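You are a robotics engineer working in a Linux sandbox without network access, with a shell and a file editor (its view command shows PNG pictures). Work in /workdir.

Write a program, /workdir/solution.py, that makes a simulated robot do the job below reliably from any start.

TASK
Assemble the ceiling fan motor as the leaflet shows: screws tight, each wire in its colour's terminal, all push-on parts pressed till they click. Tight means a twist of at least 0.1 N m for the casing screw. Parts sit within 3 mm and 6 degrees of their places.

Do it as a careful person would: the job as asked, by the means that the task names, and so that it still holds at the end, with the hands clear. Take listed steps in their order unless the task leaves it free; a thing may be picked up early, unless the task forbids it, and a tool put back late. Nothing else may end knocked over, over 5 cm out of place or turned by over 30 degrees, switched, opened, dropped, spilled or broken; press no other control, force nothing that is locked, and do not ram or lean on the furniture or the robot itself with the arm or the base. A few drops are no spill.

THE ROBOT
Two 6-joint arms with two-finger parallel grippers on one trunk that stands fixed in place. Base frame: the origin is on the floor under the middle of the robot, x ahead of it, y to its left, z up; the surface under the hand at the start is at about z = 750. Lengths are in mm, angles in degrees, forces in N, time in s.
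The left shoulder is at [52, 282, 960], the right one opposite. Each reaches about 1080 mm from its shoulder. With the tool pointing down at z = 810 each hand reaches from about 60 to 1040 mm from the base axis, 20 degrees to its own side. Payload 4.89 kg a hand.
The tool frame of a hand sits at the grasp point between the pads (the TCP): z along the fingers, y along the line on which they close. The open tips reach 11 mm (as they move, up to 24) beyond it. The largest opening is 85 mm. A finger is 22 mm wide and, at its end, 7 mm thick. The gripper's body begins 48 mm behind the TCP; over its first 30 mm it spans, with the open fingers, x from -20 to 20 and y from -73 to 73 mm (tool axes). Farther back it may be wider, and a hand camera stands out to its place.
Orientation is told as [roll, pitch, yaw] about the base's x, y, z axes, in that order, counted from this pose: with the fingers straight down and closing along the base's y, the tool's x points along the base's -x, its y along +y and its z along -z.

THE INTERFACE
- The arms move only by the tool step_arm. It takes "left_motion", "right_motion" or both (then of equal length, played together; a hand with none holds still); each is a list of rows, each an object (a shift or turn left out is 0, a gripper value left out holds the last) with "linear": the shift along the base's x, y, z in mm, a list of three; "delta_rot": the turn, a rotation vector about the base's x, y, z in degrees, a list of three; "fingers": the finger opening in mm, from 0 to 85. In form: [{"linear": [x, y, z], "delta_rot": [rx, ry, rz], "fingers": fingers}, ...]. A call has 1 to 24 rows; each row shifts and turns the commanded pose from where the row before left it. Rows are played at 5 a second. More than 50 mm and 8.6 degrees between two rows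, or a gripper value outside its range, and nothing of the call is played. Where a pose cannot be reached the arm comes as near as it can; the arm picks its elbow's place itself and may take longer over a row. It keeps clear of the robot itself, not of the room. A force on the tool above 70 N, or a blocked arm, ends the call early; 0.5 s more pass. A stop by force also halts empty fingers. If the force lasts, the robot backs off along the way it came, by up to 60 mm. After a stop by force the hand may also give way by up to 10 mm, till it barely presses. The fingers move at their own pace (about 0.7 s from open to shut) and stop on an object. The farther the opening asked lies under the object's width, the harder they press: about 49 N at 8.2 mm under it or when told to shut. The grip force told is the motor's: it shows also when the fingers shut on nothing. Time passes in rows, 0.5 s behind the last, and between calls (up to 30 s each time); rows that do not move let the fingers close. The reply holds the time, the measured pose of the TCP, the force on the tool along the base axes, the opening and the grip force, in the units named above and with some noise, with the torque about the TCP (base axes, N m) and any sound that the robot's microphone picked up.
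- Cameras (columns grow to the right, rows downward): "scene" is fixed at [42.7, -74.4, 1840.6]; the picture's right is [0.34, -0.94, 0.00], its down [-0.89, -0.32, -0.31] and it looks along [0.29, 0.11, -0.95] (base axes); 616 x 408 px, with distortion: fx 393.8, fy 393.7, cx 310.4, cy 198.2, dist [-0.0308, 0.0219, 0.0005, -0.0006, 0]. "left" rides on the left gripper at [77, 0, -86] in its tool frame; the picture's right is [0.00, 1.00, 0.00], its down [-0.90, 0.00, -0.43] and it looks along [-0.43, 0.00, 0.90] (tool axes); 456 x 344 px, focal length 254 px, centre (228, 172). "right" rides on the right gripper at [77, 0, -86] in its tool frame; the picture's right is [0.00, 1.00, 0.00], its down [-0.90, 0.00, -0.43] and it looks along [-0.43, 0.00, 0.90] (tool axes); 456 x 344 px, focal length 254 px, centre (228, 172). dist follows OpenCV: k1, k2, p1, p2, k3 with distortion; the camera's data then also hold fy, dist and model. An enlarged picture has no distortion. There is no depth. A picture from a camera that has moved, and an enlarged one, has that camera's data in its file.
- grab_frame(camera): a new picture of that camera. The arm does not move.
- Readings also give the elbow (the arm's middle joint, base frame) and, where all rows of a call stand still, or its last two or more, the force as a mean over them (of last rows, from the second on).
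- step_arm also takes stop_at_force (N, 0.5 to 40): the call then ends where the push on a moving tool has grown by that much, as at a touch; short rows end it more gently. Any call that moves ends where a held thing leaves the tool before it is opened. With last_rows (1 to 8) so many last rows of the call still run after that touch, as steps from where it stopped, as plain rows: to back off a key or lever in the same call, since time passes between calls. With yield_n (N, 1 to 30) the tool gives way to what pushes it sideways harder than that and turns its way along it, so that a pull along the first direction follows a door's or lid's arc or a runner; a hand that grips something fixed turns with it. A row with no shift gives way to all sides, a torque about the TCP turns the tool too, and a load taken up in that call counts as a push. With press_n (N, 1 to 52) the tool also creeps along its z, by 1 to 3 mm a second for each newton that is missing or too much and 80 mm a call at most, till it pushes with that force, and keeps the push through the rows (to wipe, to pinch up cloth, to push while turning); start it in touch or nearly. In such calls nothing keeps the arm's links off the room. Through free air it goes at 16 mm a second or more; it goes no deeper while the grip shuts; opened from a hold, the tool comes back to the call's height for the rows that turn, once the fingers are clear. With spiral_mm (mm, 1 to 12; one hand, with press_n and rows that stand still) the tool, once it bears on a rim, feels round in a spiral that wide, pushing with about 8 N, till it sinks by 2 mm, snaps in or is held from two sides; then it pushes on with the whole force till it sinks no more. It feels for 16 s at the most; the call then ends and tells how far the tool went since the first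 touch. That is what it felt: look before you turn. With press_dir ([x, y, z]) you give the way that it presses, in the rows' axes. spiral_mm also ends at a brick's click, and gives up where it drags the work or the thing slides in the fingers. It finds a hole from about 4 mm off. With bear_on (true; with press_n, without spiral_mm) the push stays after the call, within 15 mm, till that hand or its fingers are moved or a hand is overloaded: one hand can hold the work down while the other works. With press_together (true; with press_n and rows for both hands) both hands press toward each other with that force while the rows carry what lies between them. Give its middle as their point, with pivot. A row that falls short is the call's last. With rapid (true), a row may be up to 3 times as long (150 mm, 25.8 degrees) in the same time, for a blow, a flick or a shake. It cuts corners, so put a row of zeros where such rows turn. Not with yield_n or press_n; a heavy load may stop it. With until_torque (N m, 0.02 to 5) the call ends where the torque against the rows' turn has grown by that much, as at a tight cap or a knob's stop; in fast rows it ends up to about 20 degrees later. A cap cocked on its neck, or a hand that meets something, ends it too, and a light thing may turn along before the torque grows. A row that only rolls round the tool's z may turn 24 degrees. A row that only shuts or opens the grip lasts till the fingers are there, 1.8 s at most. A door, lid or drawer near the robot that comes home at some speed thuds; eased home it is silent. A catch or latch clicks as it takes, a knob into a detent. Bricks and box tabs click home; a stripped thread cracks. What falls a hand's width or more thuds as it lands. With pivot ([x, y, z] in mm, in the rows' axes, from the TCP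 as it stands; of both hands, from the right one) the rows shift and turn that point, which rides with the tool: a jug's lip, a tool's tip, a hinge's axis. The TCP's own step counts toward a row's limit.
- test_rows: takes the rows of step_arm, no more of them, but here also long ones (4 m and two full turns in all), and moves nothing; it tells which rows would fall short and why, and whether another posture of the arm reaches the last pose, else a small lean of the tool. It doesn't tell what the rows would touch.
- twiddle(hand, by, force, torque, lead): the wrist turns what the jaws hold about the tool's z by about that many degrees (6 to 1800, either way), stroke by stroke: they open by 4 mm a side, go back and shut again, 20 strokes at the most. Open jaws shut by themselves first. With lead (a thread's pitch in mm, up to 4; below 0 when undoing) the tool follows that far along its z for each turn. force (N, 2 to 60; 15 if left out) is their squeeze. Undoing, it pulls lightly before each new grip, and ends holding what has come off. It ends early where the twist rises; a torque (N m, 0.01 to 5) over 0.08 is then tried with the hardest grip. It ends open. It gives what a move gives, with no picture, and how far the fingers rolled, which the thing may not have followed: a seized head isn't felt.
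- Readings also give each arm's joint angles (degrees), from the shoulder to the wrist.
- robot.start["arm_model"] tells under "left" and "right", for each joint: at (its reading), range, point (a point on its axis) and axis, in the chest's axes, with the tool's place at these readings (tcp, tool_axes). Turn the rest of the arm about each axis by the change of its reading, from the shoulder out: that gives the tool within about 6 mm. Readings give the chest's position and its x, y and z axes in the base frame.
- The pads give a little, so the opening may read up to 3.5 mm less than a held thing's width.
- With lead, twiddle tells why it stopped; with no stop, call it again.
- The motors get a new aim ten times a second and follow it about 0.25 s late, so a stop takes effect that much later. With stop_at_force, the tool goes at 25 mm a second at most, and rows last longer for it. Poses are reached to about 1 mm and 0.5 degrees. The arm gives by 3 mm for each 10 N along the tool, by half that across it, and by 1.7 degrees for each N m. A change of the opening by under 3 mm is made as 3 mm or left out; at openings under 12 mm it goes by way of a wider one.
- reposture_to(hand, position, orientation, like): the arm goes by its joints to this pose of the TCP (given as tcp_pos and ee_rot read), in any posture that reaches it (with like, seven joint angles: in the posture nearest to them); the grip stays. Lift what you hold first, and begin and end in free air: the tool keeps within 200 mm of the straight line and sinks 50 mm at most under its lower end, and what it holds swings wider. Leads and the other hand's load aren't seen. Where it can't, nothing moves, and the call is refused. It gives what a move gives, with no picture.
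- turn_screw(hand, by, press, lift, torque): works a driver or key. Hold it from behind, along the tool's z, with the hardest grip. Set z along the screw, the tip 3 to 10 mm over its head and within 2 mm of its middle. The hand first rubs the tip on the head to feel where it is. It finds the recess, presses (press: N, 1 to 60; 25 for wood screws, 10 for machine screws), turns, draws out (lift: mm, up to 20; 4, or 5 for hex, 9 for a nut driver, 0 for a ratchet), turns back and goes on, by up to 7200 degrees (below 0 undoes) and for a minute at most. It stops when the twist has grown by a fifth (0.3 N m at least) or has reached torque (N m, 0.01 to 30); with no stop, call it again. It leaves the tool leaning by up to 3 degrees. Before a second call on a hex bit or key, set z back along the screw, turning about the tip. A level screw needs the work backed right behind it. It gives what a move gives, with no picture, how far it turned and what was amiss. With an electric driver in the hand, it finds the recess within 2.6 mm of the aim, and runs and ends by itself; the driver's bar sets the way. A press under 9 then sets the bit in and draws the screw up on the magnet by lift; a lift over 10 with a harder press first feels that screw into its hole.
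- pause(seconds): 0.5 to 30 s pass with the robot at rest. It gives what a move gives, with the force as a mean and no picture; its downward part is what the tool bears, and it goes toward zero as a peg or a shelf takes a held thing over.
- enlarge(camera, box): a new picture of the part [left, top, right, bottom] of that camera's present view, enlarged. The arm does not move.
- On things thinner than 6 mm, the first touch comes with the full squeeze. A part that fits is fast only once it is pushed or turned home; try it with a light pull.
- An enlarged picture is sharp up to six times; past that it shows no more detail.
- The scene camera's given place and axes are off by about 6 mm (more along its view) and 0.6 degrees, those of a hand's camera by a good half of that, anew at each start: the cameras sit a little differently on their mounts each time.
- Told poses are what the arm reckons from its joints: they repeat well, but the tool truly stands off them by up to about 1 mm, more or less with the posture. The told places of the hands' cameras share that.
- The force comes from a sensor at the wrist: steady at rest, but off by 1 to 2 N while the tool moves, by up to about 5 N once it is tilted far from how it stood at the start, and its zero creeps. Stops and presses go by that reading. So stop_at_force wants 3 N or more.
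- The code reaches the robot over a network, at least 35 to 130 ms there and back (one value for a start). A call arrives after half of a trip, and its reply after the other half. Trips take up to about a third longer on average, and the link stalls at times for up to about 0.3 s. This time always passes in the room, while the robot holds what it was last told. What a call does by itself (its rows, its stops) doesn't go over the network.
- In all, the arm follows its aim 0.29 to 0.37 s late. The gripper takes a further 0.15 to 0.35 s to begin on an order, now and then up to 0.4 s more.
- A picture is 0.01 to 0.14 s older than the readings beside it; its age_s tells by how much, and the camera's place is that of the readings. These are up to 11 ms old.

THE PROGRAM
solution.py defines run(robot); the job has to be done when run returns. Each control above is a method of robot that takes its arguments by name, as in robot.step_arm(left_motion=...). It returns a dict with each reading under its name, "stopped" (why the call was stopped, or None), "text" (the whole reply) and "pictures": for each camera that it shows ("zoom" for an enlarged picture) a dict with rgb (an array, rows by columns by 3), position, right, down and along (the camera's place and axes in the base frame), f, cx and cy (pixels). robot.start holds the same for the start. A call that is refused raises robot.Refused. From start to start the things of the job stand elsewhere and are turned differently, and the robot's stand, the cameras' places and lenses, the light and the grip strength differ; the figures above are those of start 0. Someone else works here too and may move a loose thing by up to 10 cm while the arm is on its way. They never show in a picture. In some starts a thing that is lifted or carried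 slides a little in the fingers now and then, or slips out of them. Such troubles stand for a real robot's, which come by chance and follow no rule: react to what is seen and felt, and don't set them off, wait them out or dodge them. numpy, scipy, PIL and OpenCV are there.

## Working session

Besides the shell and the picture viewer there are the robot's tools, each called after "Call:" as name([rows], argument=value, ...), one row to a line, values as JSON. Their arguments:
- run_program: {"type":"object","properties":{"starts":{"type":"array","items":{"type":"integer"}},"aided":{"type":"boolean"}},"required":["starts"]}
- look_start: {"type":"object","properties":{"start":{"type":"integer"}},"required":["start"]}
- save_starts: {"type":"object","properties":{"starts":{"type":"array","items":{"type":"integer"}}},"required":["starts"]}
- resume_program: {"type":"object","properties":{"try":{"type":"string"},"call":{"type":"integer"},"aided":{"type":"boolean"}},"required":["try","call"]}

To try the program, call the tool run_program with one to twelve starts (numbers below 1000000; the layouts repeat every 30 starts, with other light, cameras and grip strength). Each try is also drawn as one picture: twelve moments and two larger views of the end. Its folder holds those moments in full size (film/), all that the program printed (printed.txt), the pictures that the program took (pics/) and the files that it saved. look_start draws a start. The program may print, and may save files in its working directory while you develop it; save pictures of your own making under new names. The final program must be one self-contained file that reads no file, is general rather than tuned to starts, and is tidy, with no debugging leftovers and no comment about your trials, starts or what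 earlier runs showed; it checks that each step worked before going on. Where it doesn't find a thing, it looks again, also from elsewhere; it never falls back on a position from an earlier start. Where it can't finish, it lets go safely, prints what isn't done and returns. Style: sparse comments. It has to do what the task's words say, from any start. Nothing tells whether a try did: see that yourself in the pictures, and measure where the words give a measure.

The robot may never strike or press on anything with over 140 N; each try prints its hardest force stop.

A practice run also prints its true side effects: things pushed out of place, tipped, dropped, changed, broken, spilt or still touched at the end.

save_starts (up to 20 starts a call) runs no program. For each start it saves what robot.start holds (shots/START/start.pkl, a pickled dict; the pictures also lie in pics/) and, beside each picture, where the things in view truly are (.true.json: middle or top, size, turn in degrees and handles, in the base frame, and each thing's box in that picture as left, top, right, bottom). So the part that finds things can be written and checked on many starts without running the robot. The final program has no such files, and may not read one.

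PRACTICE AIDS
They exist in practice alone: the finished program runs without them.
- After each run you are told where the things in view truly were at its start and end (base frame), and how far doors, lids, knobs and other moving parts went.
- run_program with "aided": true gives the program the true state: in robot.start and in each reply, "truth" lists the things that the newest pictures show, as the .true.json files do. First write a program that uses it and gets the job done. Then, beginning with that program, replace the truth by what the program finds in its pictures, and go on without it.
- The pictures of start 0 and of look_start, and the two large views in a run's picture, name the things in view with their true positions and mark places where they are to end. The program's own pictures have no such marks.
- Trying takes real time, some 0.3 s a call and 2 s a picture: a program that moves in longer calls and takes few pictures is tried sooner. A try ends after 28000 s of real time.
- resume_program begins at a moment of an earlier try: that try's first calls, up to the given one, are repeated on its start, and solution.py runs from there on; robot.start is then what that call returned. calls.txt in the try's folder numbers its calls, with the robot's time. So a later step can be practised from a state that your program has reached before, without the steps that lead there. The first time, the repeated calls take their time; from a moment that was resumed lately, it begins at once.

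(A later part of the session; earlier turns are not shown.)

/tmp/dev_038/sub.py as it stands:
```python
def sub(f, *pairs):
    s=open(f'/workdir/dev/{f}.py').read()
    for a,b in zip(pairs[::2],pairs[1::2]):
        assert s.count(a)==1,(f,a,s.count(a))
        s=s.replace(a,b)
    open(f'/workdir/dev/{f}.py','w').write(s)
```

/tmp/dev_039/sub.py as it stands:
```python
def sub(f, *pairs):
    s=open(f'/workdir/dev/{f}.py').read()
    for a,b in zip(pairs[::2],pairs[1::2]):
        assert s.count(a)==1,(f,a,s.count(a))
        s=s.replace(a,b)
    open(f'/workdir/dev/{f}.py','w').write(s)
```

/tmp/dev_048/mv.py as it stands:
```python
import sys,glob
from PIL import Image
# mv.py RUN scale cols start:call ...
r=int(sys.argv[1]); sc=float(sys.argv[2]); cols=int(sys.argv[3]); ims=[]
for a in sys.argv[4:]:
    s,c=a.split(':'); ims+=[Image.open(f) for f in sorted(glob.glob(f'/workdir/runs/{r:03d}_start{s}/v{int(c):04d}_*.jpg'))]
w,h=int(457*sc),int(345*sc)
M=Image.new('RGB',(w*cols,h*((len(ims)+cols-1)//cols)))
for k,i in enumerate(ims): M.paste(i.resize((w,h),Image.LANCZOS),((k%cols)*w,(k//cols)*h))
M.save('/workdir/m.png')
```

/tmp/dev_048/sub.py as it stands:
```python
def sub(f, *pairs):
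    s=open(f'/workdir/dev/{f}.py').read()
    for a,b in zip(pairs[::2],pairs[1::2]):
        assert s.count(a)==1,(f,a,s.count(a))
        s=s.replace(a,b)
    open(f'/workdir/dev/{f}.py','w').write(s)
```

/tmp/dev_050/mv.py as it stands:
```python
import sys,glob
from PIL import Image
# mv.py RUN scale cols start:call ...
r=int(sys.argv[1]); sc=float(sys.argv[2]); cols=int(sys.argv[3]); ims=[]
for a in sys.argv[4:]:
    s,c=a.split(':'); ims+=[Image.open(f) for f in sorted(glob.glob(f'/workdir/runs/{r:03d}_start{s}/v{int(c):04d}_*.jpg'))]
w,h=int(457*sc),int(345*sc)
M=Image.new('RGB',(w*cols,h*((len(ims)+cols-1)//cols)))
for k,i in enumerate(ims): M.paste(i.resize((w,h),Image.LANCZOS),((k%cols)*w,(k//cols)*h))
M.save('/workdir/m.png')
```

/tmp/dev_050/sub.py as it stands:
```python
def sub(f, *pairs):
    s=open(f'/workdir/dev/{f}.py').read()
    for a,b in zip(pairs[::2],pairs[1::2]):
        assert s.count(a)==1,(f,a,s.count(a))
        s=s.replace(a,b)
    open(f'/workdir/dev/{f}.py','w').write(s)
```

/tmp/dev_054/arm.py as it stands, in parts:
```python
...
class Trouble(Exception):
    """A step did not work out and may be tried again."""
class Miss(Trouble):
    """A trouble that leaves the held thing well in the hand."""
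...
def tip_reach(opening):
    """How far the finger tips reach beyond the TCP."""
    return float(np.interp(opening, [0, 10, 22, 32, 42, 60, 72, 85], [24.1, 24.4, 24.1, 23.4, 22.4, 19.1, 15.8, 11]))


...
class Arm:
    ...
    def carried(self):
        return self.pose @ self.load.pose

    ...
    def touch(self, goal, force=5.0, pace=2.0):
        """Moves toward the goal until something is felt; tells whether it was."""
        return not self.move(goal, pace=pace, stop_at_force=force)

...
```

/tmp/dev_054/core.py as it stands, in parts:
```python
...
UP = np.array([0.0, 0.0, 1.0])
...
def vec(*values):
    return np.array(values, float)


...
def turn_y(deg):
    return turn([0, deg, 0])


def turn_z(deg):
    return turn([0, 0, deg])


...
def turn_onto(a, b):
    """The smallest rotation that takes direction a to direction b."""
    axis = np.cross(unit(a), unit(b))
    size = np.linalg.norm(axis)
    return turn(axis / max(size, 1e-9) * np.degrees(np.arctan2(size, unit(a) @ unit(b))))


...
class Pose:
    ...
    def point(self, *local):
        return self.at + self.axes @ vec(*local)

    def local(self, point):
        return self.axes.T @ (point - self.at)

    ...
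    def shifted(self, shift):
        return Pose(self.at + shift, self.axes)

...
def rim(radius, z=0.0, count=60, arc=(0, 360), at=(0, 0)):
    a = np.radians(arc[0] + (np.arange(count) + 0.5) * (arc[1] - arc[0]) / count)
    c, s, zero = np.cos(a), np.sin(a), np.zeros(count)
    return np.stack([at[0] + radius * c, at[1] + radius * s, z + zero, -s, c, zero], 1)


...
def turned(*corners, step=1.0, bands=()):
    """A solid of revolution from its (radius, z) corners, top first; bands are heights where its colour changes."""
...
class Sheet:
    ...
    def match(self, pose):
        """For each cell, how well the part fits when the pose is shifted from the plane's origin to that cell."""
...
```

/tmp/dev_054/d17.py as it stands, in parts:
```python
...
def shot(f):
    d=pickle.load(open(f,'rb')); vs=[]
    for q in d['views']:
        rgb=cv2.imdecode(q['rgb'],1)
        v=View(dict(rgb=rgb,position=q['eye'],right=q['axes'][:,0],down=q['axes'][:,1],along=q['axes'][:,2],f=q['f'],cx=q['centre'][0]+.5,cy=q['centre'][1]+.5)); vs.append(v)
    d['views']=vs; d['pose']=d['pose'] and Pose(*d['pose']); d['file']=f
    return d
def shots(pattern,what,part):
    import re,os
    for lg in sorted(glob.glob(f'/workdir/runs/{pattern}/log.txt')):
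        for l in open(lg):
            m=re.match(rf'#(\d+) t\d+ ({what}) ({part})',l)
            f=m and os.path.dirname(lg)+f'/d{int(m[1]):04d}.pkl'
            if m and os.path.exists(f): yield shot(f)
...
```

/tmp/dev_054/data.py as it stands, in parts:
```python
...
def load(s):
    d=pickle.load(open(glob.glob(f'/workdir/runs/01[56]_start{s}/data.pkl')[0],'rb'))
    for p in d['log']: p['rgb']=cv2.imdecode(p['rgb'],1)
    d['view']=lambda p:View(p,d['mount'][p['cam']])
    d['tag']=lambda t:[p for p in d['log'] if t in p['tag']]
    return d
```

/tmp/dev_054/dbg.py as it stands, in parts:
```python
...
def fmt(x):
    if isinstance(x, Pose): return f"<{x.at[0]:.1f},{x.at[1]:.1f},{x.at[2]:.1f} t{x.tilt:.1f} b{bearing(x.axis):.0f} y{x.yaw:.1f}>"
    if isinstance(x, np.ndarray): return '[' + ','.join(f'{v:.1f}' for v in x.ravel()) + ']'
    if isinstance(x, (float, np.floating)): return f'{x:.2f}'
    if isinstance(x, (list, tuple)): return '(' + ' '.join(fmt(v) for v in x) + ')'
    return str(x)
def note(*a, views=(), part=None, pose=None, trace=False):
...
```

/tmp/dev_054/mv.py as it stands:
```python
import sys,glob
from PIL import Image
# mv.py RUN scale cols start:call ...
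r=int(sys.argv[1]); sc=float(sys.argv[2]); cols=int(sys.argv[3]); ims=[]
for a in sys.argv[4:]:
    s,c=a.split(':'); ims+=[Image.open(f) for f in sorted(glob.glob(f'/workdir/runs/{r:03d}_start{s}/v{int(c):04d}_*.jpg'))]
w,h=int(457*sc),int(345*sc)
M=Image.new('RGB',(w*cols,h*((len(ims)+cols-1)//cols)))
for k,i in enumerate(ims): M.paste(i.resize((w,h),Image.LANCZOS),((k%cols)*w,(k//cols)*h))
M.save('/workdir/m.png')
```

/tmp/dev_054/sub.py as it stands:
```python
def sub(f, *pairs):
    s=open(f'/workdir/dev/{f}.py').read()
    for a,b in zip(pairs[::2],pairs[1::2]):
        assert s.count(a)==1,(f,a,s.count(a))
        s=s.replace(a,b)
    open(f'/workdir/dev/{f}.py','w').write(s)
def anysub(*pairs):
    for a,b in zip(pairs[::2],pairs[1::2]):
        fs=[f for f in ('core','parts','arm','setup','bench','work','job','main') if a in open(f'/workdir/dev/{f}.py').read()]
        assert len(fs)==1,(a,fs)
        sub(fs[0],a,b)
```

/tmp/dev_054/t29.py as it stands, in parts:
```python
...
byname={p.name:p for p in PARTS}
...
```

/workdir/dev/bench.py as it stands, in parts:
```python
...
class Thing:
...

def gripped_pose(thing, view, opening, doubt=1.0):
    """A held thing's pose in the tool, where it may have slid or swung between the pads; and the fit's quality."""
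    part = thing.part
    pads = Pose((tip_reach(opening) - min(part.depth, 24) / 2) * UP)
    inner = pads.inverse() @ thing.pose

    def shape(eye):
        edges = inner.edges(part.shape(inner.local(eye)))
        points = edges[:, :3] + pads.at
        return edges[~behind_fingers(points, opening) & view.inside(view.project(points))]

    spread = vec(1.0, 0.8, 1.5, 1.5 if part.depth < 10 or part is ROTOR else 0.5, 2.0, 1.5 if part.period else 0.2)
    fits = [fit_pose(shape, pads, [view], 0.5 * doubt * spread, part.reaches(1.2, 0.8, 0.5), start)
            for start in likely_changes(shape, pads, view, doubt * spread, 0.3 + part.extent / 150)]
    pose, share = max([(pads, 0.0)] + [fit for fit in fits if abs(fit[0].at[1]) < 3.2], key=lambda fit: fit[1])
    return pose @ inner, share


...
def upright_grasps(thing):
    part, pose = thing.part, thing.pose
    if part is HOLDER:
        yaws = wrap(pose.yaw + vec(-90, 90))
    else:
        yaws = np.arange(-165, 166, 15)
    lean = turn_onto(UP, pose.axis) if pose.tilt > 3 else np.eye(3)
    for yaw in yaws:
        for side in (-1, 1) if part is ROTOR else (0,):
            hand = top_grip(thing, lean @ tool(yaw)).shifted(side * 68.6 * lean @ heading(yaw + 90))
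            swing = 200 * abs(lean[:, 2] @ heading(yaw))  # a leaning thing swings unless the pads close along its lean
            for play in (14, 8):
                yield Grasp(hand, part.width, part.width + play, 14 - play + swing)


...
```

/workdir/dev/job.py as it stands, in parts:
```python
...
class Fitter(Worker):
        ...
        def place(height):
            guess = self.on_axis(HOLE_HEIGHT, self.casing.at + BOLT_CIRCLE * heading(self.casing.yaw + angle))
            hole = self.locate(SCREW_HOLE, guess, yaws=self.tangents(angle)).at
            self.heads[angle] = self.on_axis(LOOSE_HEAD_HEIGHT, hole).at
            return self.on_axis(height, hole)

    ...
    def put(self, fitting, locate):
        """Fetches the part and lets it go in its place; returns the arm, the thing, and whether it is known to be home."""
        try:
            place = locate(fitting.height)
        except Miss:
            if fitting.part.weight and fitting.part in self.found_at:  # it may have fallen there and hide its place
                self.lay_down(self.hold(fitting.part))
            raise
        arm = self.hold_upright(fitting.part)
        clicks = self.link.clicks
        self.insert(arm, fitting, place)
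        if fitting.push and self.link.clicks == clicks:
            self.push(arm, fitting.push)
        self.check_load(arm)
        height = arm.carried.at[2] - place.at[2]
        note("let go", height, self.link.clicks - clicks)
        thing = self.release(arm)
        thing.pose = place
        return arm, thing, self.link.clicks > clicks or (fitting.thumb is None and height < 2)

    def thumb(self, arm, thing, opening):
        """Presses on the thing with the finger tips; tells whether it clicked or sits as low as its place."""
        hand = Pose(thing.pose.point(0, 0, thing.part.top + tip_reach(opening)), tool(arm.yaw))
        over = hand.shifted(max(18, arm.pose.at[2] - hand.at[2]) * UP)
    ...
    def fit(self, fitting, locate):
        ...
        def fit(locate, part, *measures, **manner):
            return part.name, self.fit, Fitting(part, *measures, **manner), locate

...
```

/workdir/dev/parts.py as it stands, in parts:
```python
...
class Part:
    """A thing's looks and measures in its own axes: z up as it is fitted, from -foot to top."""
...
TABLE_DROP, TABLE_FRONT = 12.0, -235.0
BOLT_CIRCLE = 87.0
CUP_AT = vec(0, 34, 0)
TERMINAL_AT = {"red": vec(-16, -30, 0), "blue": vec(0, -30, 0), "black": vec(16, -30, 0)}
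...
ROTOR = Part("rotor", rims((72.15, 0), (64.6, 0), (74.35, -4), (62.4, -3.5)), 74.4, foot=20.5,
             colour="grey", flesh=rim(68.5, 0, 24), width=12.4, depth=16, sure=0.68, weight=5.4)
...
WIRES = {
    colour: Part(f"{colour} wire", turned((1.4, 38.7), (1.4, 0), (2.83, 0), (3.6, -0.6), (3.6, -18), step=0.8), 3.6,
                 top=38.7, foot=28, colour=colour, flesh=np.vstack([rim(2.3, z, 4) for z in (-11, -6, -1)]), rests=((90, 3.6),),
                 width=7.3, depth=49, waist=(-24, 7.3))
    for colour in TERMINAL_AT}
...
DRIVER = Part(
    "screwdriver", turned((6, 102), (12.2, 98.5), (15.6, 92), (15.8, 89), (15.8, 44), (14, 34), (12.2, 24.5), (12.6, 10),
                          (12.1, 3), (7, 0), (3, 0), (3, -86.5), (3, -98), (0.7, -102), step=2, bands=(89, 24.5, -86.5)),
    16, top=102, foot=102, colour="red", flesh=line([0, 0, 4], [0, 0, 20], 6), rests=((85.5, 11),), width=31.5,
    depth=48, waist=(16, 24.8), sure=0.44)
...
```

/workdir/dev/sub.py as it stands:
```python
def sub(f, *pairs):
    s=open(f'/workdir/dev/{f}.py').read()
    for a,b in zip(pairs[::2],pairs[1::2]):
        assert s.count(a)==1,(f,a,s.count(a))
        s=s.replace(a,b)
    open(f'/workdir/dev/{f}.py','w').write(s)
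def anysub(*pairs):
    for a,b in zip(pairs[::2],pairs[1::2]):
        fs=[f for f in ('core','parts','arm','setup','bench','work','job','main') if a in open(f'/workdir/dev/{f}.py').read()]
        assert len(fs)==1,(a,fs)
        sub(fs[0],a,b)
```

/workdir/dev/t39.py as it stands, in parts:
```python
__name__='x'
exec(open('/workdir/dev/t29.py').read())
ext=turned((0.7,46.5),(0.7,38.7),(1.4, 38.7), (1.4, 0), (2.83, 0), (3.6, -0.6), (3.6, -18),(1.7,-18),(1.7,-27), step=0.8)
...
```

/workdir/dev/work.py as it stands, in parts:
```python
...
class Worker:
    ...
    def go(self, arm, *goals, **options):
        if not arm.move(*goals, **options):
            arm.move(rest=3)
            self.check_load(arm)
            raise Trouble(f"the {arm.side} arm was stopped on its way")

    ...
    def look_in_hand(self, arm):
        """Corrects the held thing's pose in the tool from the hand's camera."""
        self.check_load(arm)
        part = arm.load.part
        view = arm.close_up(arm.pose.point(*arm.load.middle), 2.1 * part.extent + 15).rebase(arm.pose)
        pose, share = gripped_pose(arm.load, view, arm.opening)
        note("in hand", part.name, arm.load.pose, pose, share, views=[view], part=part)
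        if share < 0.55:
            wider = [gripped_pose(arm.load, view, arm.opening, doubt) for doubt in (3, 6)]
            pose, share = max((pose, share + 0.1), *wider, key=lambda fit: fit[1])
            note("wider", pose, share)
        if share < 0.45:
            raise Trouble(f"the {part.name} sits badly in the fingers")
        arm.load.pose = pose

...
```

View /workdir/m.png

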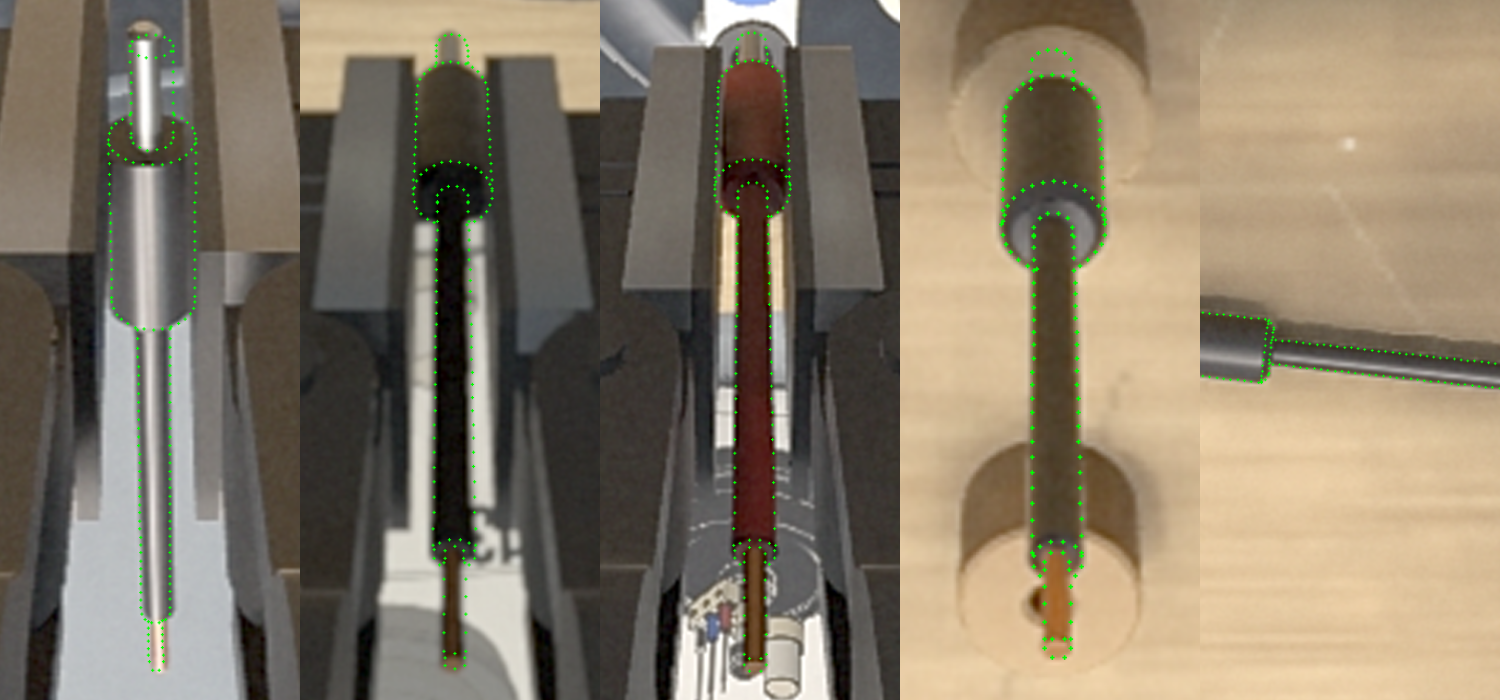

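```bash
cd /workdir && cat > dev/t40.py <<'E'
__name__='x'
exec(open('/workdir/dev/t29.py').read())
from multiprocessing import Pool
import __main__
cv2.setNumThreads(1)
ext=turned((0.6,46.3),(0.6,38.7),(1.4, 38.7), (1.4, 0), (2.83, 0), (3.6, -0.6), (3.6, -18),(1.45,-18),(1.45,-27.7), step=0.8)
J=[]
for lg in sorted(glob.glob('/workdir/runs/05[45]*/log.txt')):
    for l in open(lg):
        m=re.match(r'#(\d+) t\d+ in hand (\w+) wire <([-\d.]+),([-\d.]+),([-\d.]+) t([-\d.]+) b([-\d.]+) .*?> (<.*>) ([\d.]+)',l)
        if m: J.append((lg[:-7]+f'd{int(m[1]):04d}.pkl',m[2],[float(m[i]) for i in (3,4,5)],float(m[6]),float(m[7]),m[8],float(m[9])))
for f,c,at,t,b,old,sh in J:
    if sh>0.8: continue
    d=shot(f); part=replace(WIRES[c],shape=ext); th=Thing(part,Pose(at,turn_z(b)@turn_y(t)))
    print(f[14:-4],c,old,sh,'|',' '.join(fmt(gripped_pose(th,d['views'][0],7.8,k)).replace(' y',' ~').split(' ~')[0]+'> %.2f'%gripped_pose(th,d['views'][0],7.8,k)[1] for k in (1,3,6)))
E
time python3 dev/t40.py
```

```text
054_start233/d0929 red <-0.6,-0.1,12.6 t179.0 b-3 y-6.4> 0.72 | (<-0.6,-0.3,12.7 t179.1 b6> 0.67 (<-2.0,-0.2,14.6 t178.4 b4> 0.76 (<-4.5,-0.1,17.6 t179.6 b154> 0.82
054_start233/d0960 blue <0.0,0.0,13.1 t179.0 b3 y5.6> 0.62 | (<-0.1,-0.0,13.2 t179.0 b0> 0.68 (<-1.9,-0.0,15.8 t178.7 b0> 0.72 (<-4.9,0.0,19.6 t179.8 b52> 0.84
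054_start233/d1002 black <-0.2,0.2,13.4 t178.6 b-5 y-9.8> 0.57 | (<-0.2,0.2,13.3 t179.2 b-3> 0.56 (<-1.6,0.2,15.1 t179.5 b14> 0.63 (<-5.7,0.4,20.4 t179.3 b179> 0.68
054_start234/d0972 black <0.2,0.2,13.3 t179.1 b2 y4.4> 0.79 | (<0.1,0.3,13.5 t179.0 b-5> 0.66 (<-0.9,0.2,14.7 t179.8 b-13> 0.74 (<-2.5,0.2,16.5 t178.4 b-177> 0.72
054_start235/d0995 red <-0.3,-0.2,14.0 t178.8 b9 y17.7> 0.67 | (<-0.3,-0.2,14.0 t178.6 b8> 0.70 (<-0.4,0.0,13.8 t179.3 b-12> 0.73 (<-4.6,0.0,20.4 t179.5 b-17> 0.75
054_start235/d1100 black <-0.1,-0.2,13.8 t178.5 b14 y27.7> 0.71 | (<-0.1,-0.2,13.7 t178.7 b13> 0.69 (<-0.8,-0.1,14.4 t179.3 b14> 0.73 (<-2.6,-0.1,17.1 t179.1 b13> 0.75
054_start268/d0951 black <-23.5,-0.7,21.9 t91.9 b180 y-11.9> 0.27 | (<-23.6,-2.7,21.6 t92.1 b-180> 0.36 (<-21.5,-2.7,25.3 t89.4 b-180> 0.50 (<-21.8,-0.4,20.5 t56.6 b-179> 0.60
054_start268/d0971 black <-22.1,-6.6,26.8 t86.0 b-180 y-11.9> 0.48 | (<-22.1,-6.7,26.8 t85.9 b-180> 0.52 (<-22.1,-8.6,26.3 t87.3 b180> 0.54 (<-27.4,-7.5,14.2 t87.2 b-178> 0.74
055_start231/d1121 red <0.6,0.1,12.9 t179.2 b23 y45.5> 0.8 | (<0.5,0.0,12.9 t178.8 b23> 0.81 (<0.1,-0.0,13.5 t178.9 b36> 0.82 (<-1.5,-0.1,16.0 t178.6 b28> 0.78
055_start241/d1111 red <-0.2,-0.1,13.7 t179.3 b-5 y-10.5> 0.79 | (<-0.3,-0.0,13.8 t179.4 b-20> 0.67 (<-1.4,-0.2,15.2 t179.8 b-175> 0.77 (<-5.2,-2.7,16.9 t160.3 b1> 0.56
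055_start241/d1172 black <-0.5,0.2,13.1 t178.9 b-3 y-6.1> 0.75 | (<-0.5,0.2,13.2 t179.0 b-6> 0.73 (<-1.1,0.2,13.9 t179.4 b-11> 0.74 (<-2.2,0.2,15.3 t179.9 b-148> 0.78
055_start245/d0941 black <-0.4,-0.2,14.8 t179.2 b-17 y56.9> 0.62 | (<-0.5,-0.2,15.0 t178.5 b-10> 0.68 (<-1.4,-0.3,16.1 t179.4 b-14> 0.69 (<-4.1,-0.4,19.3 t178.5 b-176> 0.79
055_start250/d0819 red <-0.5,-0.6,15.9 t178.9 b-31 y-62.2> 0.61 | (<-0.6,-0.5,15.7 t178.6 b-42> 0.69 (<-1.4,-0.4,16.9 t178.5 b-59> 0.83 (<-3.4,-0.3,20.0 t178.5 b-72> 0.84
055_start250/d0851 blue <-0.2,0.0,14.3 t178.6 b0 y-0.2> 0.75 | (<-0.2,0.1,14.4 t178.8 b3> 0.80 (<-1.3,0.1,15.7 t179.8 b106> 0.83 (<-3.6,0.0,19.1 t179.4 b150> 0.83
055_start250/d0882 black <-0.0,-0.3,14.6 t178.5 b10 y19.2> 0.66 | (<-0.0,-0.4,14.7 t178.6 b13> 0.67 (<-1.6,-0.4,17.1 t178.7 b11> 0.73 (<-4.1,-0.4,21.1 t178.2 b9> 0.76
055_start253/d0878 red <-0.1,-0.0,13.4 t179.4 b4 y7.2> 0.59 | (<-0.1,0.1,13.5 t179.5 b-2> 0.57 (<-1.4,0.1,15.3 t179.1 b178> 0.58 (<-6.3,-1.9,6.4 t155.3 b1> 0.60
055_start253/d0908 blue <-0.2,0.3,13.8 t178.5 b-9 y-17.3> 0.69 | (<-0.1,0.3,13.6 t179.3 b-24> 0.62 (<-1.4,0.3,15.5 t179.5 b-25> 0.67 (<-4.1,0.3,19.2 t178.9 b-173> 0.81
055_start253/d0939 black <-0.4,0.4,14.9 t179.2 b9 y19.0> 0.49 | (<-0.4,0.4,14.9 t179.2 b37> 0.56 (<-1.7,-0.3,16.9 t178.1 b53> 0.60 (<-5.1,-2.2,13.3 t156.7 b0> 0.65
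055_start255/d0999 black <-0.1,-0.2,13.0 t178.7 b9 y18.3> 0.79 | (<-0.1,-0.2,13.4 t177.9 b7> 0.75 (<-0.7,-0.2,13.8 t179.2 b13> 0.76 (<-2.0,-0.2,15.2 t179.5 b176> 0.74
055_start257/d0901 red <0.1,-0.0,13.9 t179.0 b22 y44.0> 0.8 | (<0.1,-0.0,13.9 t178.9 b19> 0.78 (<-0.4,-0.0,14.8 t178.5 b16> 0.79 (<-0.9,-0.1,15.5 t178.8 b22> 0.77
real	1m14.902s
user	1m12.291s
sys	0m2.762s
```

```bash
cd /workdir && cat > dev/t41.py <<'E'
__name__='x'
exec(open('/workdir/dev/t29.py').read())
import collections
def hand_cases(*pats):
    for p in pats:
        for lg in sorted(glob.glob(f'/workdir/runs/{p}/log.txt')):
            op={}; 
            for l in open(lg):
                m=re.match(r' +\d+ ([LR])\S* .* op([\d.]+) g(\d+)',l)
                if m: op[m[1]]=(int(m[3]),float(m[2]))
                m=re.match(r'#(\d+) t\d+ in hand ([a-z ]+) <([-\d.]+),([-\d.]+),([-\d.]+) t([-\d.]+) b([-\d.]+) y([-\d.]+)> (<.*>) ([\d.]+)',l)
                f=m and lg[:-7]+f'd{int(m[1]):04d}.pkl'
                if m and os.path.exists(f) and op:
                    yield dict(f=f,part=byname[m[2]],at=[float(m[i]) for i in (3,4,5)],axis=turn_z(float(m[7]))@turn_y(float(m[6]))@UP,old=m[9],share=float(m[10]),op=max(op.values())[1])
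if __name__=='x' and sys.argv[0].endswith('t41.py'):
    D=collections.defaultdict(list)
    for c in hand_cases('05[45]_*','039_*','04*'):
        pose=Pose(*pickle.load(open(c['f'],'rb'))['pose']); part=c['part']
        pads=(tip_reach(c['op'])-min(part.depth,24)/2)*UP
        q=pose.at+pose.axis*((pads-pose.at)@pose.axis)
        D[part.name,pose.tilt>135].append((abs(q[1]),c['share']))
    for k,v in sorted(D.items()):
        v=np.array(v); print(k,len(v),'y',np.sort(v[:,0])[-5:].round(1),'share',np.sort(v[:,1])[:7].round(2),np.median(v[:,1]))
E
python3 dev/t41.py
```

```text
('black wire', False) 6 y [0.1 0.2 0.4 0.7 6.4] share [0.27 0.48 0.57 0.64 0.68 0.94] 0.605
('black wire', True) 36 y [0.4 0.4 0.5 0.6 6.4] share [0.49 0.57 0.62 0.66 0.69 0.71 0.74] 0.89
('blue bearing', True) 47 y [0.4 0.4 0.4 0.4 0.4] share [0.94 0.94 0.94 0.94 0.94 0.95 0.95] 0.96
('blue wire', False) 6 y [0.  0.1 0.3 0.3 0.4] share [0.79 0.83 0.91 0.95 0.95 0.97] 0.9299999999999999
('blue wire', True) 38 y [0.4 0.4 0.4 0.5 0.7] share [0.62 0.69 0.75 0.77 0.82 0.84 0.84] 0.92
('capacitor', False) 34 y [0.3 0.4 0.5 0.5 0.6] share [0.85 0.85 0.85 0.86 0.86 0.86 0.87] 0.93
('capacitor', True) 37 y [0.3 0.4 0.4 0.4 0.4] share [0.72 0.73 0.74 0.76 0.78 0.79 0.8 ] 0.88
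('red bearing', True) 45 y [0.5 0.5 0.5 0.6 0.8] share [0.94 0.94 0.94 0.94 0.95 0.95 0.95] 0.96
('red wire', False) 4 y [0.1 0.1 0.2 0.6] share [0.82 0.83 0.91 0.95] 0.87
('red wire', True) 40 y [0.4 0.4 0.5 0.6 0.7] share [0.59 0.61 0.67 0.72 0.79 0.79 0.8 ] 0.9
('rotor', True) 44 y [68.2 68.2 68.3 68.3 68.4] share [0.56 0.68 0.69 0.72 0.76 0.79 0.8 ] 0.88
('rubber cap', False) 3 y [0.3 0.5 1.1] share [0.56 0.59 0.63] 0.59
('rubber cap', True) 37 y [0.7 0.8 0.8 0.8 1.1] share [0.65 0.66 0.68 0.71 0.72 0.72 0.72] 0.77
('screw', False) 136 y [0.6 0.7 0.7 0.8 0.8] share [0.7  0.7  0.7  0.74 0.75 0.75 0.8 ] 0.9
('screw', True) 128 y [0.4 0.4 0.5 0.5 0.5] share [0.83 0.83 0.85 0.85 0.85 0.85 0.86] 0.96
('screwdriver', False) 52 y [0.8 0.8 1.  1.1 1.1] share [0.5  0.57 0.57 0.58 0.6  0.61 0.62] 0.735
('screwdriver', True) 52 y [0.4 0.4 0.5 0.5 0.5] share [0.47 0.48 0.49 0.52 0.56 0.56 0.58] 0.69
('spacer', False) 7 y [0.1 0.2 0.2 0.3 0.4] share [0.93 0.95 0.95 0.95 0.96 0.96 0.96] 0.95
('spacer', True) 45 y [0.4 0.5 0.5 0.6 0.7] share [0.94 0.94 0.94 0.94 0.94 0.95 0.95] 0.96
('stator', True) 55 y [0.3 0.3 0.3 0.4 0.4] share [0.54 0.57 0.62 0.62 0.63 0.63 0.64] 0.73
('stop collar', True) 42 y [0.4 0.5 0.5 0.5 0.5] share [0.87 0.87 0.88 0.88 0.89 0.89 0.91] 0.92
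('terminal holder', True) 41 y [0.3 0.3 0.4 0.4 0.5] share [0.67 0.73 0.73 0.74 0.75 0.75 0.75] 0.79
('upper casing', True) 48 y [0.4 0.4 0.5 0.6 0.7] share [0.63 0.63 0.65 0.65 0.66 0.66 0.66] 0.7
```

```bash
cd /workdir && cp -r dev /tmp/dev_055 && python3 - <<'E'
exec(open('dev/sub.py').read())
sub('parts','''    colour: Part(f"{colour} wire", turned((1.4, 38.7), (1.4, 0), (2.83, 0), (3.6, -0.6), (3.6, -18), step=0.8), 3.6,
                 top=38.7, foot=28, colour=colour, flesh=np.vstack([rim(2.3, z, 4) for z in (-11, -6, -1)]), rests=((90, 3.6),),
''','''    colour: Part(f"{colour} wire", turned((0.6, 46.3), (0.6, 38.7), (1.4, 38.7), (1.4, 0), (2.83, 0), (3.6, -0.6), (3.6, -18),
                                          (1.45, -18), (1.45, -27.7), step=0.8), 3.6,
                 top=38.7, foot=28, colour=colour, flesh=np.vstack([rim(2.3, z, 4) for z in (-11, -6, -1)]), rests=((90, 3.6),),
''',
'''BOLT_CIRCLE = 87.0
''','''BOLT_CIRCLE, ROTOR_WALL = 87.0, 68.4
''')
sub('bench','''def gripped_pose(thing, view, opening, doubt=1.0):
    """A held thing's pose in the tool, where it may have slid or swung between the pads; and the fit's quality."""
''','''def gripped_pose(thing, view, opening, doubt=1.0):
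    """A held thing's pose in the tool, where it may have slid or swung between the pads; and the fit's quality.
    The doubt scales the shifts and turns that are reckoned with."""
''',
'''    spread = vec(1.0, 0.8, 1.5, 1.5 if''','''    def centred(pose):
        aside = (pose @ inner).point(0, 0, (pose @ inner).local(pads.at)[2])[1]
        return abs(abs(aside) - ROTOR_WALL * (part is ROTOR)) < 1.5

    spread = vec(1.0, 0.8, 1.5, 1.5 if''',
'''[fit for fit in fits if abs(fit[0].at[1]) < 3.2]''','''[fit for fit in fits if centred(fit[0])]''',
'''side * 68.6 * lean''','''side * ROTOR_WALL * lean''')
E
cat > dev/t42.py <<'E'
exec(open('/workdir/dev/t41.py').read())
cv2.setNumThreads(1)
k,n=map(int,sys.argv[1:3])
C=[c for c in hand_cases('05[45]_*','039_*','04*') if c['share']<0.625 or ('wire' in c['part'].name and c['share']<0.72)]
for c in C[k::n]:
    d=shot(c['f']); part=c['part']
    th=Thing(part,Pose(c['at'],turn_onto(d['pose'].axis,c['axis'])@d['pose'].axes))
    gx=0 if th.pose.tilt>135 and part is not DRIVER else 0.7
    out=[gripped_pose(th,d['views'][0],c['op'],1+q*vec(gx,0,1,0,1,0)) for q in (0,2,5)]
    print(c['f'][14:-4].replace('_start','_'),part.name[:9],c['at'],c['old'].split(' y')[0],c['share'],'|',' '.join(fmt(p).split(' y')[0]+'> %.2f'%s for p,s in out))
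E
nproc; for k in 0 1 2 3; do OMP_NUM_THREADS=1 python3 dev/t42.py $k 4 > /tmp/o$k.txt & done; wait; cat /tmp/o[0-3].txt | sort -k2,2 -k1,1
grep -h "in hand rotor" runs/05[45]*/log.txt | awk '{print $10}' | cut -d, -f2 | tr -d - | sort -n | tr '\n' ' '
```

```text
2
039_150/d1293 black wir [-23.9, 0.1, 22.0] <-22.6,0.0,24.8 t88.1 b180 0.57 | <-24.0,0.1,22.1 t89.4 b180> 0.48 <-22.7,0.0,25.1 t75.1 b180> 0.78 <-21.9,-0.0,25.4 t72.1 b180> 0.95
039_150/d1310 black wir [-22.6, 0.0, 24.8] <-21.6,0.1,26.4 t87.0 b180 0.64 | <-22.6,0.2,25.0 t87.9 b180> 0.53 <-22.5,0.1,24.8 t75.0 b-180> 0.77 <-22.3,0.1,25.6 t72.0 b-180> 0.97
039_150/d1327 black wir [-21.6, 0.1, 26.4] <-19.6,-0.1,29.8 t84.4 b180 0.68 | <-19.1,-0.0,30.6 t83.4 b-180> 0.60 <-21.9,-0.0,24.4 t74.5 b180> 0.74 <-22.2,-0.0,25.0 t73.7 b180> 0.78
039_150/d1340 black wir [-0.3, 6.4, 15.3] <-0.4,6.4,15.3 t179.3 b-86 0.69 | <-0.3,6.4,15.3 t179.2 b-88> 0.00 <-0.3,6.4,15.3 t179.2 b-88> 0.00 <-0.3,6.4,15.3 t179.2 b-88> 0.00
054_233/d1002 black wir [0.1, 0.5, 13.0] <-0.2,0.2,13.4 t178.6 b-5 0.57 | <-0.2,0.2,13.0 t179.6 b-5> 0.57 <-0.2,0.3,13.2 t178.9 b-4> 0.57 <-0.1,0.3,12.9 t179.5 b-11> 0.56
054_235/d1100 black wir [0.1, -0.5, 13.4] <-0.1,-0.2,13.8 t178.5 b14 0.71 | <-0.1,-0.2,13.8 t178.5 b11> 0.72 <-0.1,-0.2,13.7 t178.4 b10> 0.71 <-0.1,-0.2,13.7 t178.3 b9> 0.70
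054_268/d0951 black wir [-23.6, 0.0, 21.7] <-23.5,-0.7,21.9 t91.9 b180 0.27 | <-23.6,0.0,21.7 t92.0 b180> 0.00 <-18.2,-0.7,33.4 t75.5 b-180> 0.50 <-19.5,-0.4,25.7 t63.1 b-180> 0.84
054_268/d0971 black wir [-22.1, -5.5, 26.9] <-22.1,-6.6,26.8 t86.0 b-180 0.48 | <-22.1,-5.5,26.9 t86.0 b-180> 0.00 <-22.1,-5.5,26.9 t86.0 b-180> 0.00 <-22.1,-5.5,26.9 t86.0 b-180> 0.00
055_245/d0941 black wir [-0.2, 1.1, 14.3] <-0.4,-0.2,14.8 t179.2 b-17 0.62 | <-0.4,-0.2,14.6 t179.4 b-28> 0.63 <-0.5,-0.2,15.0 t178.5 b-9> 0.64 <-0.5,-0.2,15.0 t178.6 b-10> 0.63
055_250/d0882 black wir [-0.0, -0.1, 13.9] <-0.0,-0.3,14.6 t178.5 b10 0.66 | <-0.0,-0.3,14.7 t178.6 b9> 0.67 <-0.3,-0.4,15.0 t178.7 b15> 0.69 <-0.3,-0.3,15.0 t178.7 b9> 0.66
055_253/d0939 black wir [-0.0, -0.6, 15.4] <-0.4,0.4,14.9 t179.2 b9 0.49 | <-0.5,0.4,15.2 t178.7 b20> 0.57 <-0.3,0.4,14.9 t178.3 b15> 0.55 <-0.6,-0.1,16.8 t169.1 b1> 0.50
054_233/d0960 blue wire [0.2, 0.5, 12.9] <0.0,0.0,13.1 t179.0 b3 0.62 | <-0.0,-0.0,13.0 t179.2 b4> 0.66 <-0.2,-0.0,13.4 t178.5 b1> 0.68 <-0.2,-0.0,13.4 t178.5 b1> 0.67
055_253/d0908 blue wire [-0.1, 0.1, 12.9] <-0.2,0.3,13.8 t178.5 b-9 0.69 | <-0.1,0.3,13.8 t178.7 b-12> 0.67 <-0.4,0.3,14.1 t178.8 b-13> 0.67 <-0.4,0.3,14.1 t178.8 b-13> 0.67
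054_235/d0995 red wire [0.1, -0.6, 13.7] <-0.3,-0.2,14.0 t178.8 b9 0.67 | <-0.3,-0.2,14.1 t178.5 b6> 0.70 <-0.2,-0.2,14.1 t178.3 b5> 0.68 <-0.2,-0.2,14.0 t178.3 b6> 0.69
055_250/d0819 red wire [-0.4, 0.4, 15.5] <-0.5,-0.6,15.9 t178.9 b-31 0.61 | <-0.6,-0.5,15.8 t178.6 b-36> 0.69 <-0.7,-0.5,15.9 t178.4 b-34> 0.70 <-0.6,-0.5,15.9 t178.4 b-34> 0.70
055_253/d0878 red wire [0.1, 0.0, 13.1] <-0.1,-0.0,13.4 t179.4 b4 0.59 | <-0.1,0.1,13.6 t179.5 b-3> 0.57 <-0.2,0.1,13.7 t179.7 b-9> 0.57 <-0.6,0.1,7.2 t139.8 b0> 0.67
039_153/d0214 rotor [-0.3, 69.0, 8.2] <0.2,68.0,10.1 t178.1 b24 0.56 | <0.2,68.0,10.2 t178.1 b26> 0.54 <0.0,68.1,11.4 t178.7 b8> 0.74 <-0.0,68.2,11.9 t179.0 b5> 0.70
054_236/d0950 rubber ca [-21.4, -0.6, 18.8] <-21.2,0.4,18.2 t89.2 b-180 0.59 | <-20.8,-0.7,18.2 t87.7 b-180> 0.58 <-23.0,0.1,19.5 t91.4 b180> 0.69 <-22.8,0.0,19.2 t92.4 b180> 0.73
055_231/d1257 rubber ca [20.1, -0.3, 16.1] <19.2,-0.3,17.2 t90.8 b-0 0.56 | <19.2,-0.3,17.2 t90.8 b0> 0.56 <18.2,-0.5,18.8 t91.3 b-0> 0.63 <15.8,-0.0,19.7 t104.3 b0> 0.72
048_183/d0691 screwdriv [-0.5, 0.2, 86.3] <0.8,-0.5,87.8 t179.9 b51 0.6 | <0.9,-0.5,87.7 t179.9 b75> 0.59 <0.1,-0.5,90.3 t179.5 b15> 0.69 <-0.0,-0.5,90.6 t179.2 b9> 0.68
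048_184/d0679 screwdriv [16.8, -1.0, 18.6] <16.3,-1.1,17.4 t94.2 b-180 0.61 | <16.3,-1.1,17.4 t94.0 b-180> 0.59 <16.6,-1.0,16.3 t92.2 b180> 0.61 <16.6,-1.0,16.3 t91.7 b180> 0.63
048_188/d0610 screwdriv [14.6, 0.0, 19.3] <14.5,-0.1,19.2 t94.3 b180 0.62 | <14.5,-0.1,19.3 t94.5 b180> 0.65 <15.1,-0.4,18.6 t94.2 b180> 0.64 <16.1,-0.4,17.2 t93.1 b180> 0.65
048_188/d0684 screwdriv [-0.6, 0.0, 79.6] <0.6,-0.0,81.8 t179.7 b-16 0.58 | <0.6,0.0,81.9 t179.7 b-15> 0.57 <-1.2,0.0,86.3 t177.5 b-2> 0.72 <-1.3,0.0,86.4 t177.6 b-2> 0.72
048_197/d0767 screwdriv [0.2, -0.0, 83.8] <1.1,-0.0,84.9 t179.6 b-164 0.56 | <1.1,0.0,84.9 t179.5 b-166> 0.56 <0.1,-0.0,87.3 t179.2 b-11> 0.63 <-2.4,0.1,93.3 t178.3 b1> 0.65
054_219/d0794 screwdriv [1.0, 0.1, 82.9] <2.8,0.5,83.7 t178.4 b-170 0.52 | <2.7,0.5,83.8 t178.4 b-170> 0.51 <5.8,0.4,89.8 t177.4 b-174> 0.73 <3.5,0.5,95.5 t178.5 b-170> 0.76
054_234/d0512 screwdriv [2.9, -0.1, 91.5] <9.3,0.4,92.0 t174.2 b-178 0.56 | <9.3,0.4,92.0 t174.1 b-178> 0.57 <8.5,0.5,96.5 t174.8 b-178> 0.69 <8.3,0.5,97.4 t174.5 b-178> 0.71
054_234/d0523 screwdriv [15.1, -0.2, 19.2] <15.9,0.2,19.8 t94.9 b180 0.5 | <15.6,-0.2,20.3 t96.3 b-180> 0.62 <15.4,-0.2,21.1 t97.2 b-180> 0.66 <15.9,-0.2,24.6 t99.3 b-180> 0.65
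054_234/d0633 screwdriv [15.3, -0.9, 18.9] <14.3,-0.8,18.1 t95.3 b180 0.58 | <14.8,-0.7,18.4 t95.4 b180> 0.65 <13.3,-0.7,19.0 t95.9 b180> 0.73 <12.9,-0.7,19.5 t96.1 b180> 0.74
054_235/d0713 screwdriv [15.7, -0.9, 18.7] <15.0,-1.0,17.9 t94.0 b-180 0.57 | <15.3,-1.5,17.7 t93.9 b180> 0.65 <15.2,-1.5,17.6 t93.9 b180> 0.62 <14.7,-1.4,18.0 t94.2 b180> 0.60
054_268/d0620 screwdriv [16.6, -0.8, 17.9] <15.8,-1.2,16.7 t95.4 b180 0.57 | <15.7,0.0,16.5 t94.6 b-180> 0.54 <15.8,-0.0,15.7 t93.8 b-180> 0.53 <16.0,0.2,16.1 t98.7 b-180> 0.61
055_231/d0729 screwdriv [16.3, -0.0, 18.6] <15.6,-0.2,18.5 t94.7 b180 0.6 | <15.6,-0.2,18.5 t94.7 b180> 0.58 <16.1,-0.5,17.6 t94.2 b180> 0.64 <14.1,-0.1,20.4 t95.8 b180> 0.65
055_231/d0919 screwdriv [0.1, 0.1, 77.6] <3.2,0.1,78.9 t178.1 b-175 0.47 | <3.2,0.1,78.9 t178.1 b-174> 0.47 <1.6,0.0,85.3 t178.2 b-4> 0.71 <1.3,-0.0,86.1 t178.1 b-5> 0.73
055_240/d0748 screwdriv [0.1, 0.2, 79.3] <3.1,-0.3,81.2 t178.5 b177 0.49 | <3.0,-0.3,81.2 t178.4 b179> 0.49 <1.0,-0.3,87.5 t179.2 b-1> 0.72 <0.8,-0.3,88.1 t179.3 b-1> 0.73
055_268/d0892 screwdriv [0.9, 0.1, 84.4] <3.1,-0.2,86.2 t178.8 b-180 0.48 | <3.0,-0.2,86.3 t178.9 b180> 0.48 <2.0,-0.3,89.9 t179.6 b10> 0.64 <-0.7,-0.4,96.4 t178.6 b4> 0.68
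039_153/d0282 stator [-0.5, -0.3, 76.6] <-0.8,-0.1,76.7 t179.0 b-2 0.62 | <-0.8,-0.1,76.8 t179.1 b-2> 0.62 <-0.8,-0.1,76.8 t179.0 b-2> 0.63 <-0.8,-0.1,76.8 t179.1 b-2> 0.62
039_162/d0420 stator [0.7, -0.2, 76.5] <7.5,-0.1,78.0 t175.9 b177 0.54 | <7.3,-0.0,78.8 t176.7 b176> 0.52 <7.7,-0.1,78.5 t174.8 b179> 0.52 <7.9,-0.1,79.2 t174.2 b177> 0.51
054_234/d0151 stator [0.1, -0.0, 76.8] <-0.1,0.3,76.7 t179.5 b-10 0.62 | <-0.1,0.3,76.7 t179.4 b-9> 0.63 <-0.1,0.3,76.7 t179.4 b-10> 0.64 <-0.1,0.3,76.7 t179.4 b-9> 0.63
055_253/d0149 stator [-0.5, -0.3, 76.4] <-0.3,-0.4,76.5 t179.7 b14 0.57 | <-0.2,-0.4,76.5 t179.6 b15> 0.58 <-0.3,-0.4,76.5 t179.6 b14> 0.58 <-0.3,-0.4,76.5 t179.6 b11> 0.58
67.7 67.8 67.8 67.8 67.9 67.9 67.9 67.9 68.0 68.0 68.0 68.0 68.1 68.1 68.1 68.1 68.2 68.2 68.2 68.2 68.2 68.3 68.3 68.4 
```

```bash
cd /workdir && python3 - <<'E'
exec(open('dev/sub.py').read())
sub('parts','87.0, 68.4','87.0, 68.3')
sub('bench','(part is ROTOR)) < 1.5','(part is ROTOR)) < 1.8')
sub('work','''        if share < 0.55:
            wider = [gripped_pose(arm.load, view, arm.opening, doubt) for doubt in (3, 6)]
            pose, share = max((pose, share + 0.1), *wider, key=lambda fit: fit[1])
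''','''        if share < 0.62:  # it may have sunk by its weight, and swung about the pads' middle
            ways = np.append(np.abs(arm.pose.axes[2]), [0, 1, 0])
            wider = [gripped_pose(arm.load, view, arm.opening, 1 + doubt * ways) for doubt in (2, 5)]
            pose, share = max((pose, share + 0.13), *wider, key=lambda fit: fit[1])
''','if share < 0.45:\n            raise Trouble(f"the {part.name} sits','if share < 0.48:\n            raise Trouble(f"the {part.name} sits')
sub('job','''        height = arm.carried.at[2] - place.at[2]
        note("let go", height, self.link.clicks - clicks)
''','''        height = arm.carried.at[2] - place.at[2]
        if fitting.push and fitting.thumb is None and self.link.clicks == clicks:
            fast = arm.touch(arm.pose.shifted(3 * UP), 4, pace=0.5)
            note("no click", height, fast)
            if not (fast and abs(height) < 2):
                self.go(arm, arm.pose.shifted(20 * UP), pace=4)
                raise Miss(f"the {fitting.part.name} does not click home")
        note("let go", height, self.link.clicks - clicks)
''')
E
sed -n 25,45p runs/055_start253/log.txt | cut -c1-200 >/dev/null; grep -n "screw hole" -A1 runs/055_start253/log.txt | cut -c1-200; grep -h "measure screw hole" runs/05[45]*/log.txt | awk '{print $NF}' | sort -n | tr '\n' ' '; python3 dev/mv.py 55 0.9 4 253:290 253:296 253:302
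```

```text
272:#290 t425 measure screw hole <601.6,109.9,792.1 t0.0 b-0 y-0.0> <601.7,109.0,795.7 t1.6 b-71 y-0.0> 0.79
273:#290 t425 TROUBLE Miss('the screw hole is not where it should be')
274-  292 L1  p[601.8,113.2,876.8] r[-0.2,-0.1,90.3] F[-0.4,0.4,-0.6] op85.1 g0 
--
277:#296 t430 measure screw hole <601.6,109.9,792.1 t0.0 b-0 y-0.0> <601.5,109.0,795.6 t1.6 b-75 y-0.0> 0.69
278:#296 t430 TROUBLE Miss('the screw hole is not where it should be')
279-  298 L1  p[601.5,113.3,876.9] r[0.2,0.2,89.8] F[-0.7,0.1,-0.2] op85.1 g0 
--
282:#302 t434 measure screw hole <601.6,109.9,792.1 t0.0 b-0 y-0.0> <601.7,109.3,795.6 t1.7 b-80 y-0.0> 0.64
283:#302 t434 TROUBLE Miss('the screw hole is not where it should be')
284-  303 L17  p[429.2,360.3,1439.0] r[0.0,0.1,-0.1] F[-0.8,-0.1,-0.7] op85.1 g0 
--
289:#312 t448 measure screw hole <601.6,109.9,792.1 t0.0 b-0 y-0.0> <601.7,109.4,793.9 t2.1 b-91 y-0.0> 0.76
290-  313 R21  p[429.0,-359.4,1440.4] r[0.2,-0.3,-0.1] F[1.1,0.1,-0.7] op85.1 g0 
--
343:#357 t534 measure screw hole <471.1,185.3,792.1 t0.0 b-0 y-0.0> <471.2,185.2,793.2 t1.9 b-157 y-0.0> 0.73
344-  359 R1  p[472.5,186.4,915.4] r[0.0,0.0,29.9] F[1.0,0.0,-0.2] op85.1 g0 
--
442:#438 t716 measure screw hole <471.1,34.6,792.1 t0.0 b-0 y-0.0> <470.8,34.4,791.9 t2.0 b142 y-0.0> 0.87
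443-  440 R1  p[472.5,32.8,886.1] r[0.1,-0.3,-30.3] F[0.5,-0.4,-0.6] op85.1 g0 
0.21 0.23 0.25 0.26 0.26 0.26 0.26 0.26 0.26 0.27 0.28 0.29 0.29 0.29 0.30 0.31 0.31 0.31 0.53 0.57 0.59 0.63 0.63 0.64 0.64 0.64 0.65 0.65 0.65 0.65 0.66 0.66 0.66 0.66 0.67 0.67 0.67 0.67 0.68 0.68 0.68 0.68 0.68 0.69 0.69 0.69 0.69 0.70 0.70 0.70 0.70 0.71 0.71 0.71 0.72 0.72 0.72 0.72 0.72 0.72 0.73 0.73 0.73 0.73 0.73 0.73 0.73 0.73 0.74 0.74 0.74 0.75 0.75 0.75 0.75 0.76 0.76 0.76 0.76 0.76 0.76 0.76 0.76 0.77 0.77 0.77 0.77 0.77 0.78 0.78 0.78 0.78 0.78 0.78 0.79 0.79 0.79 0.79 0.79 0.79 0.80 0.80 0.80 0.81 0.82 0.83 0.83 0.84 0.85 0.86 0.86 0.87 0.87 
```

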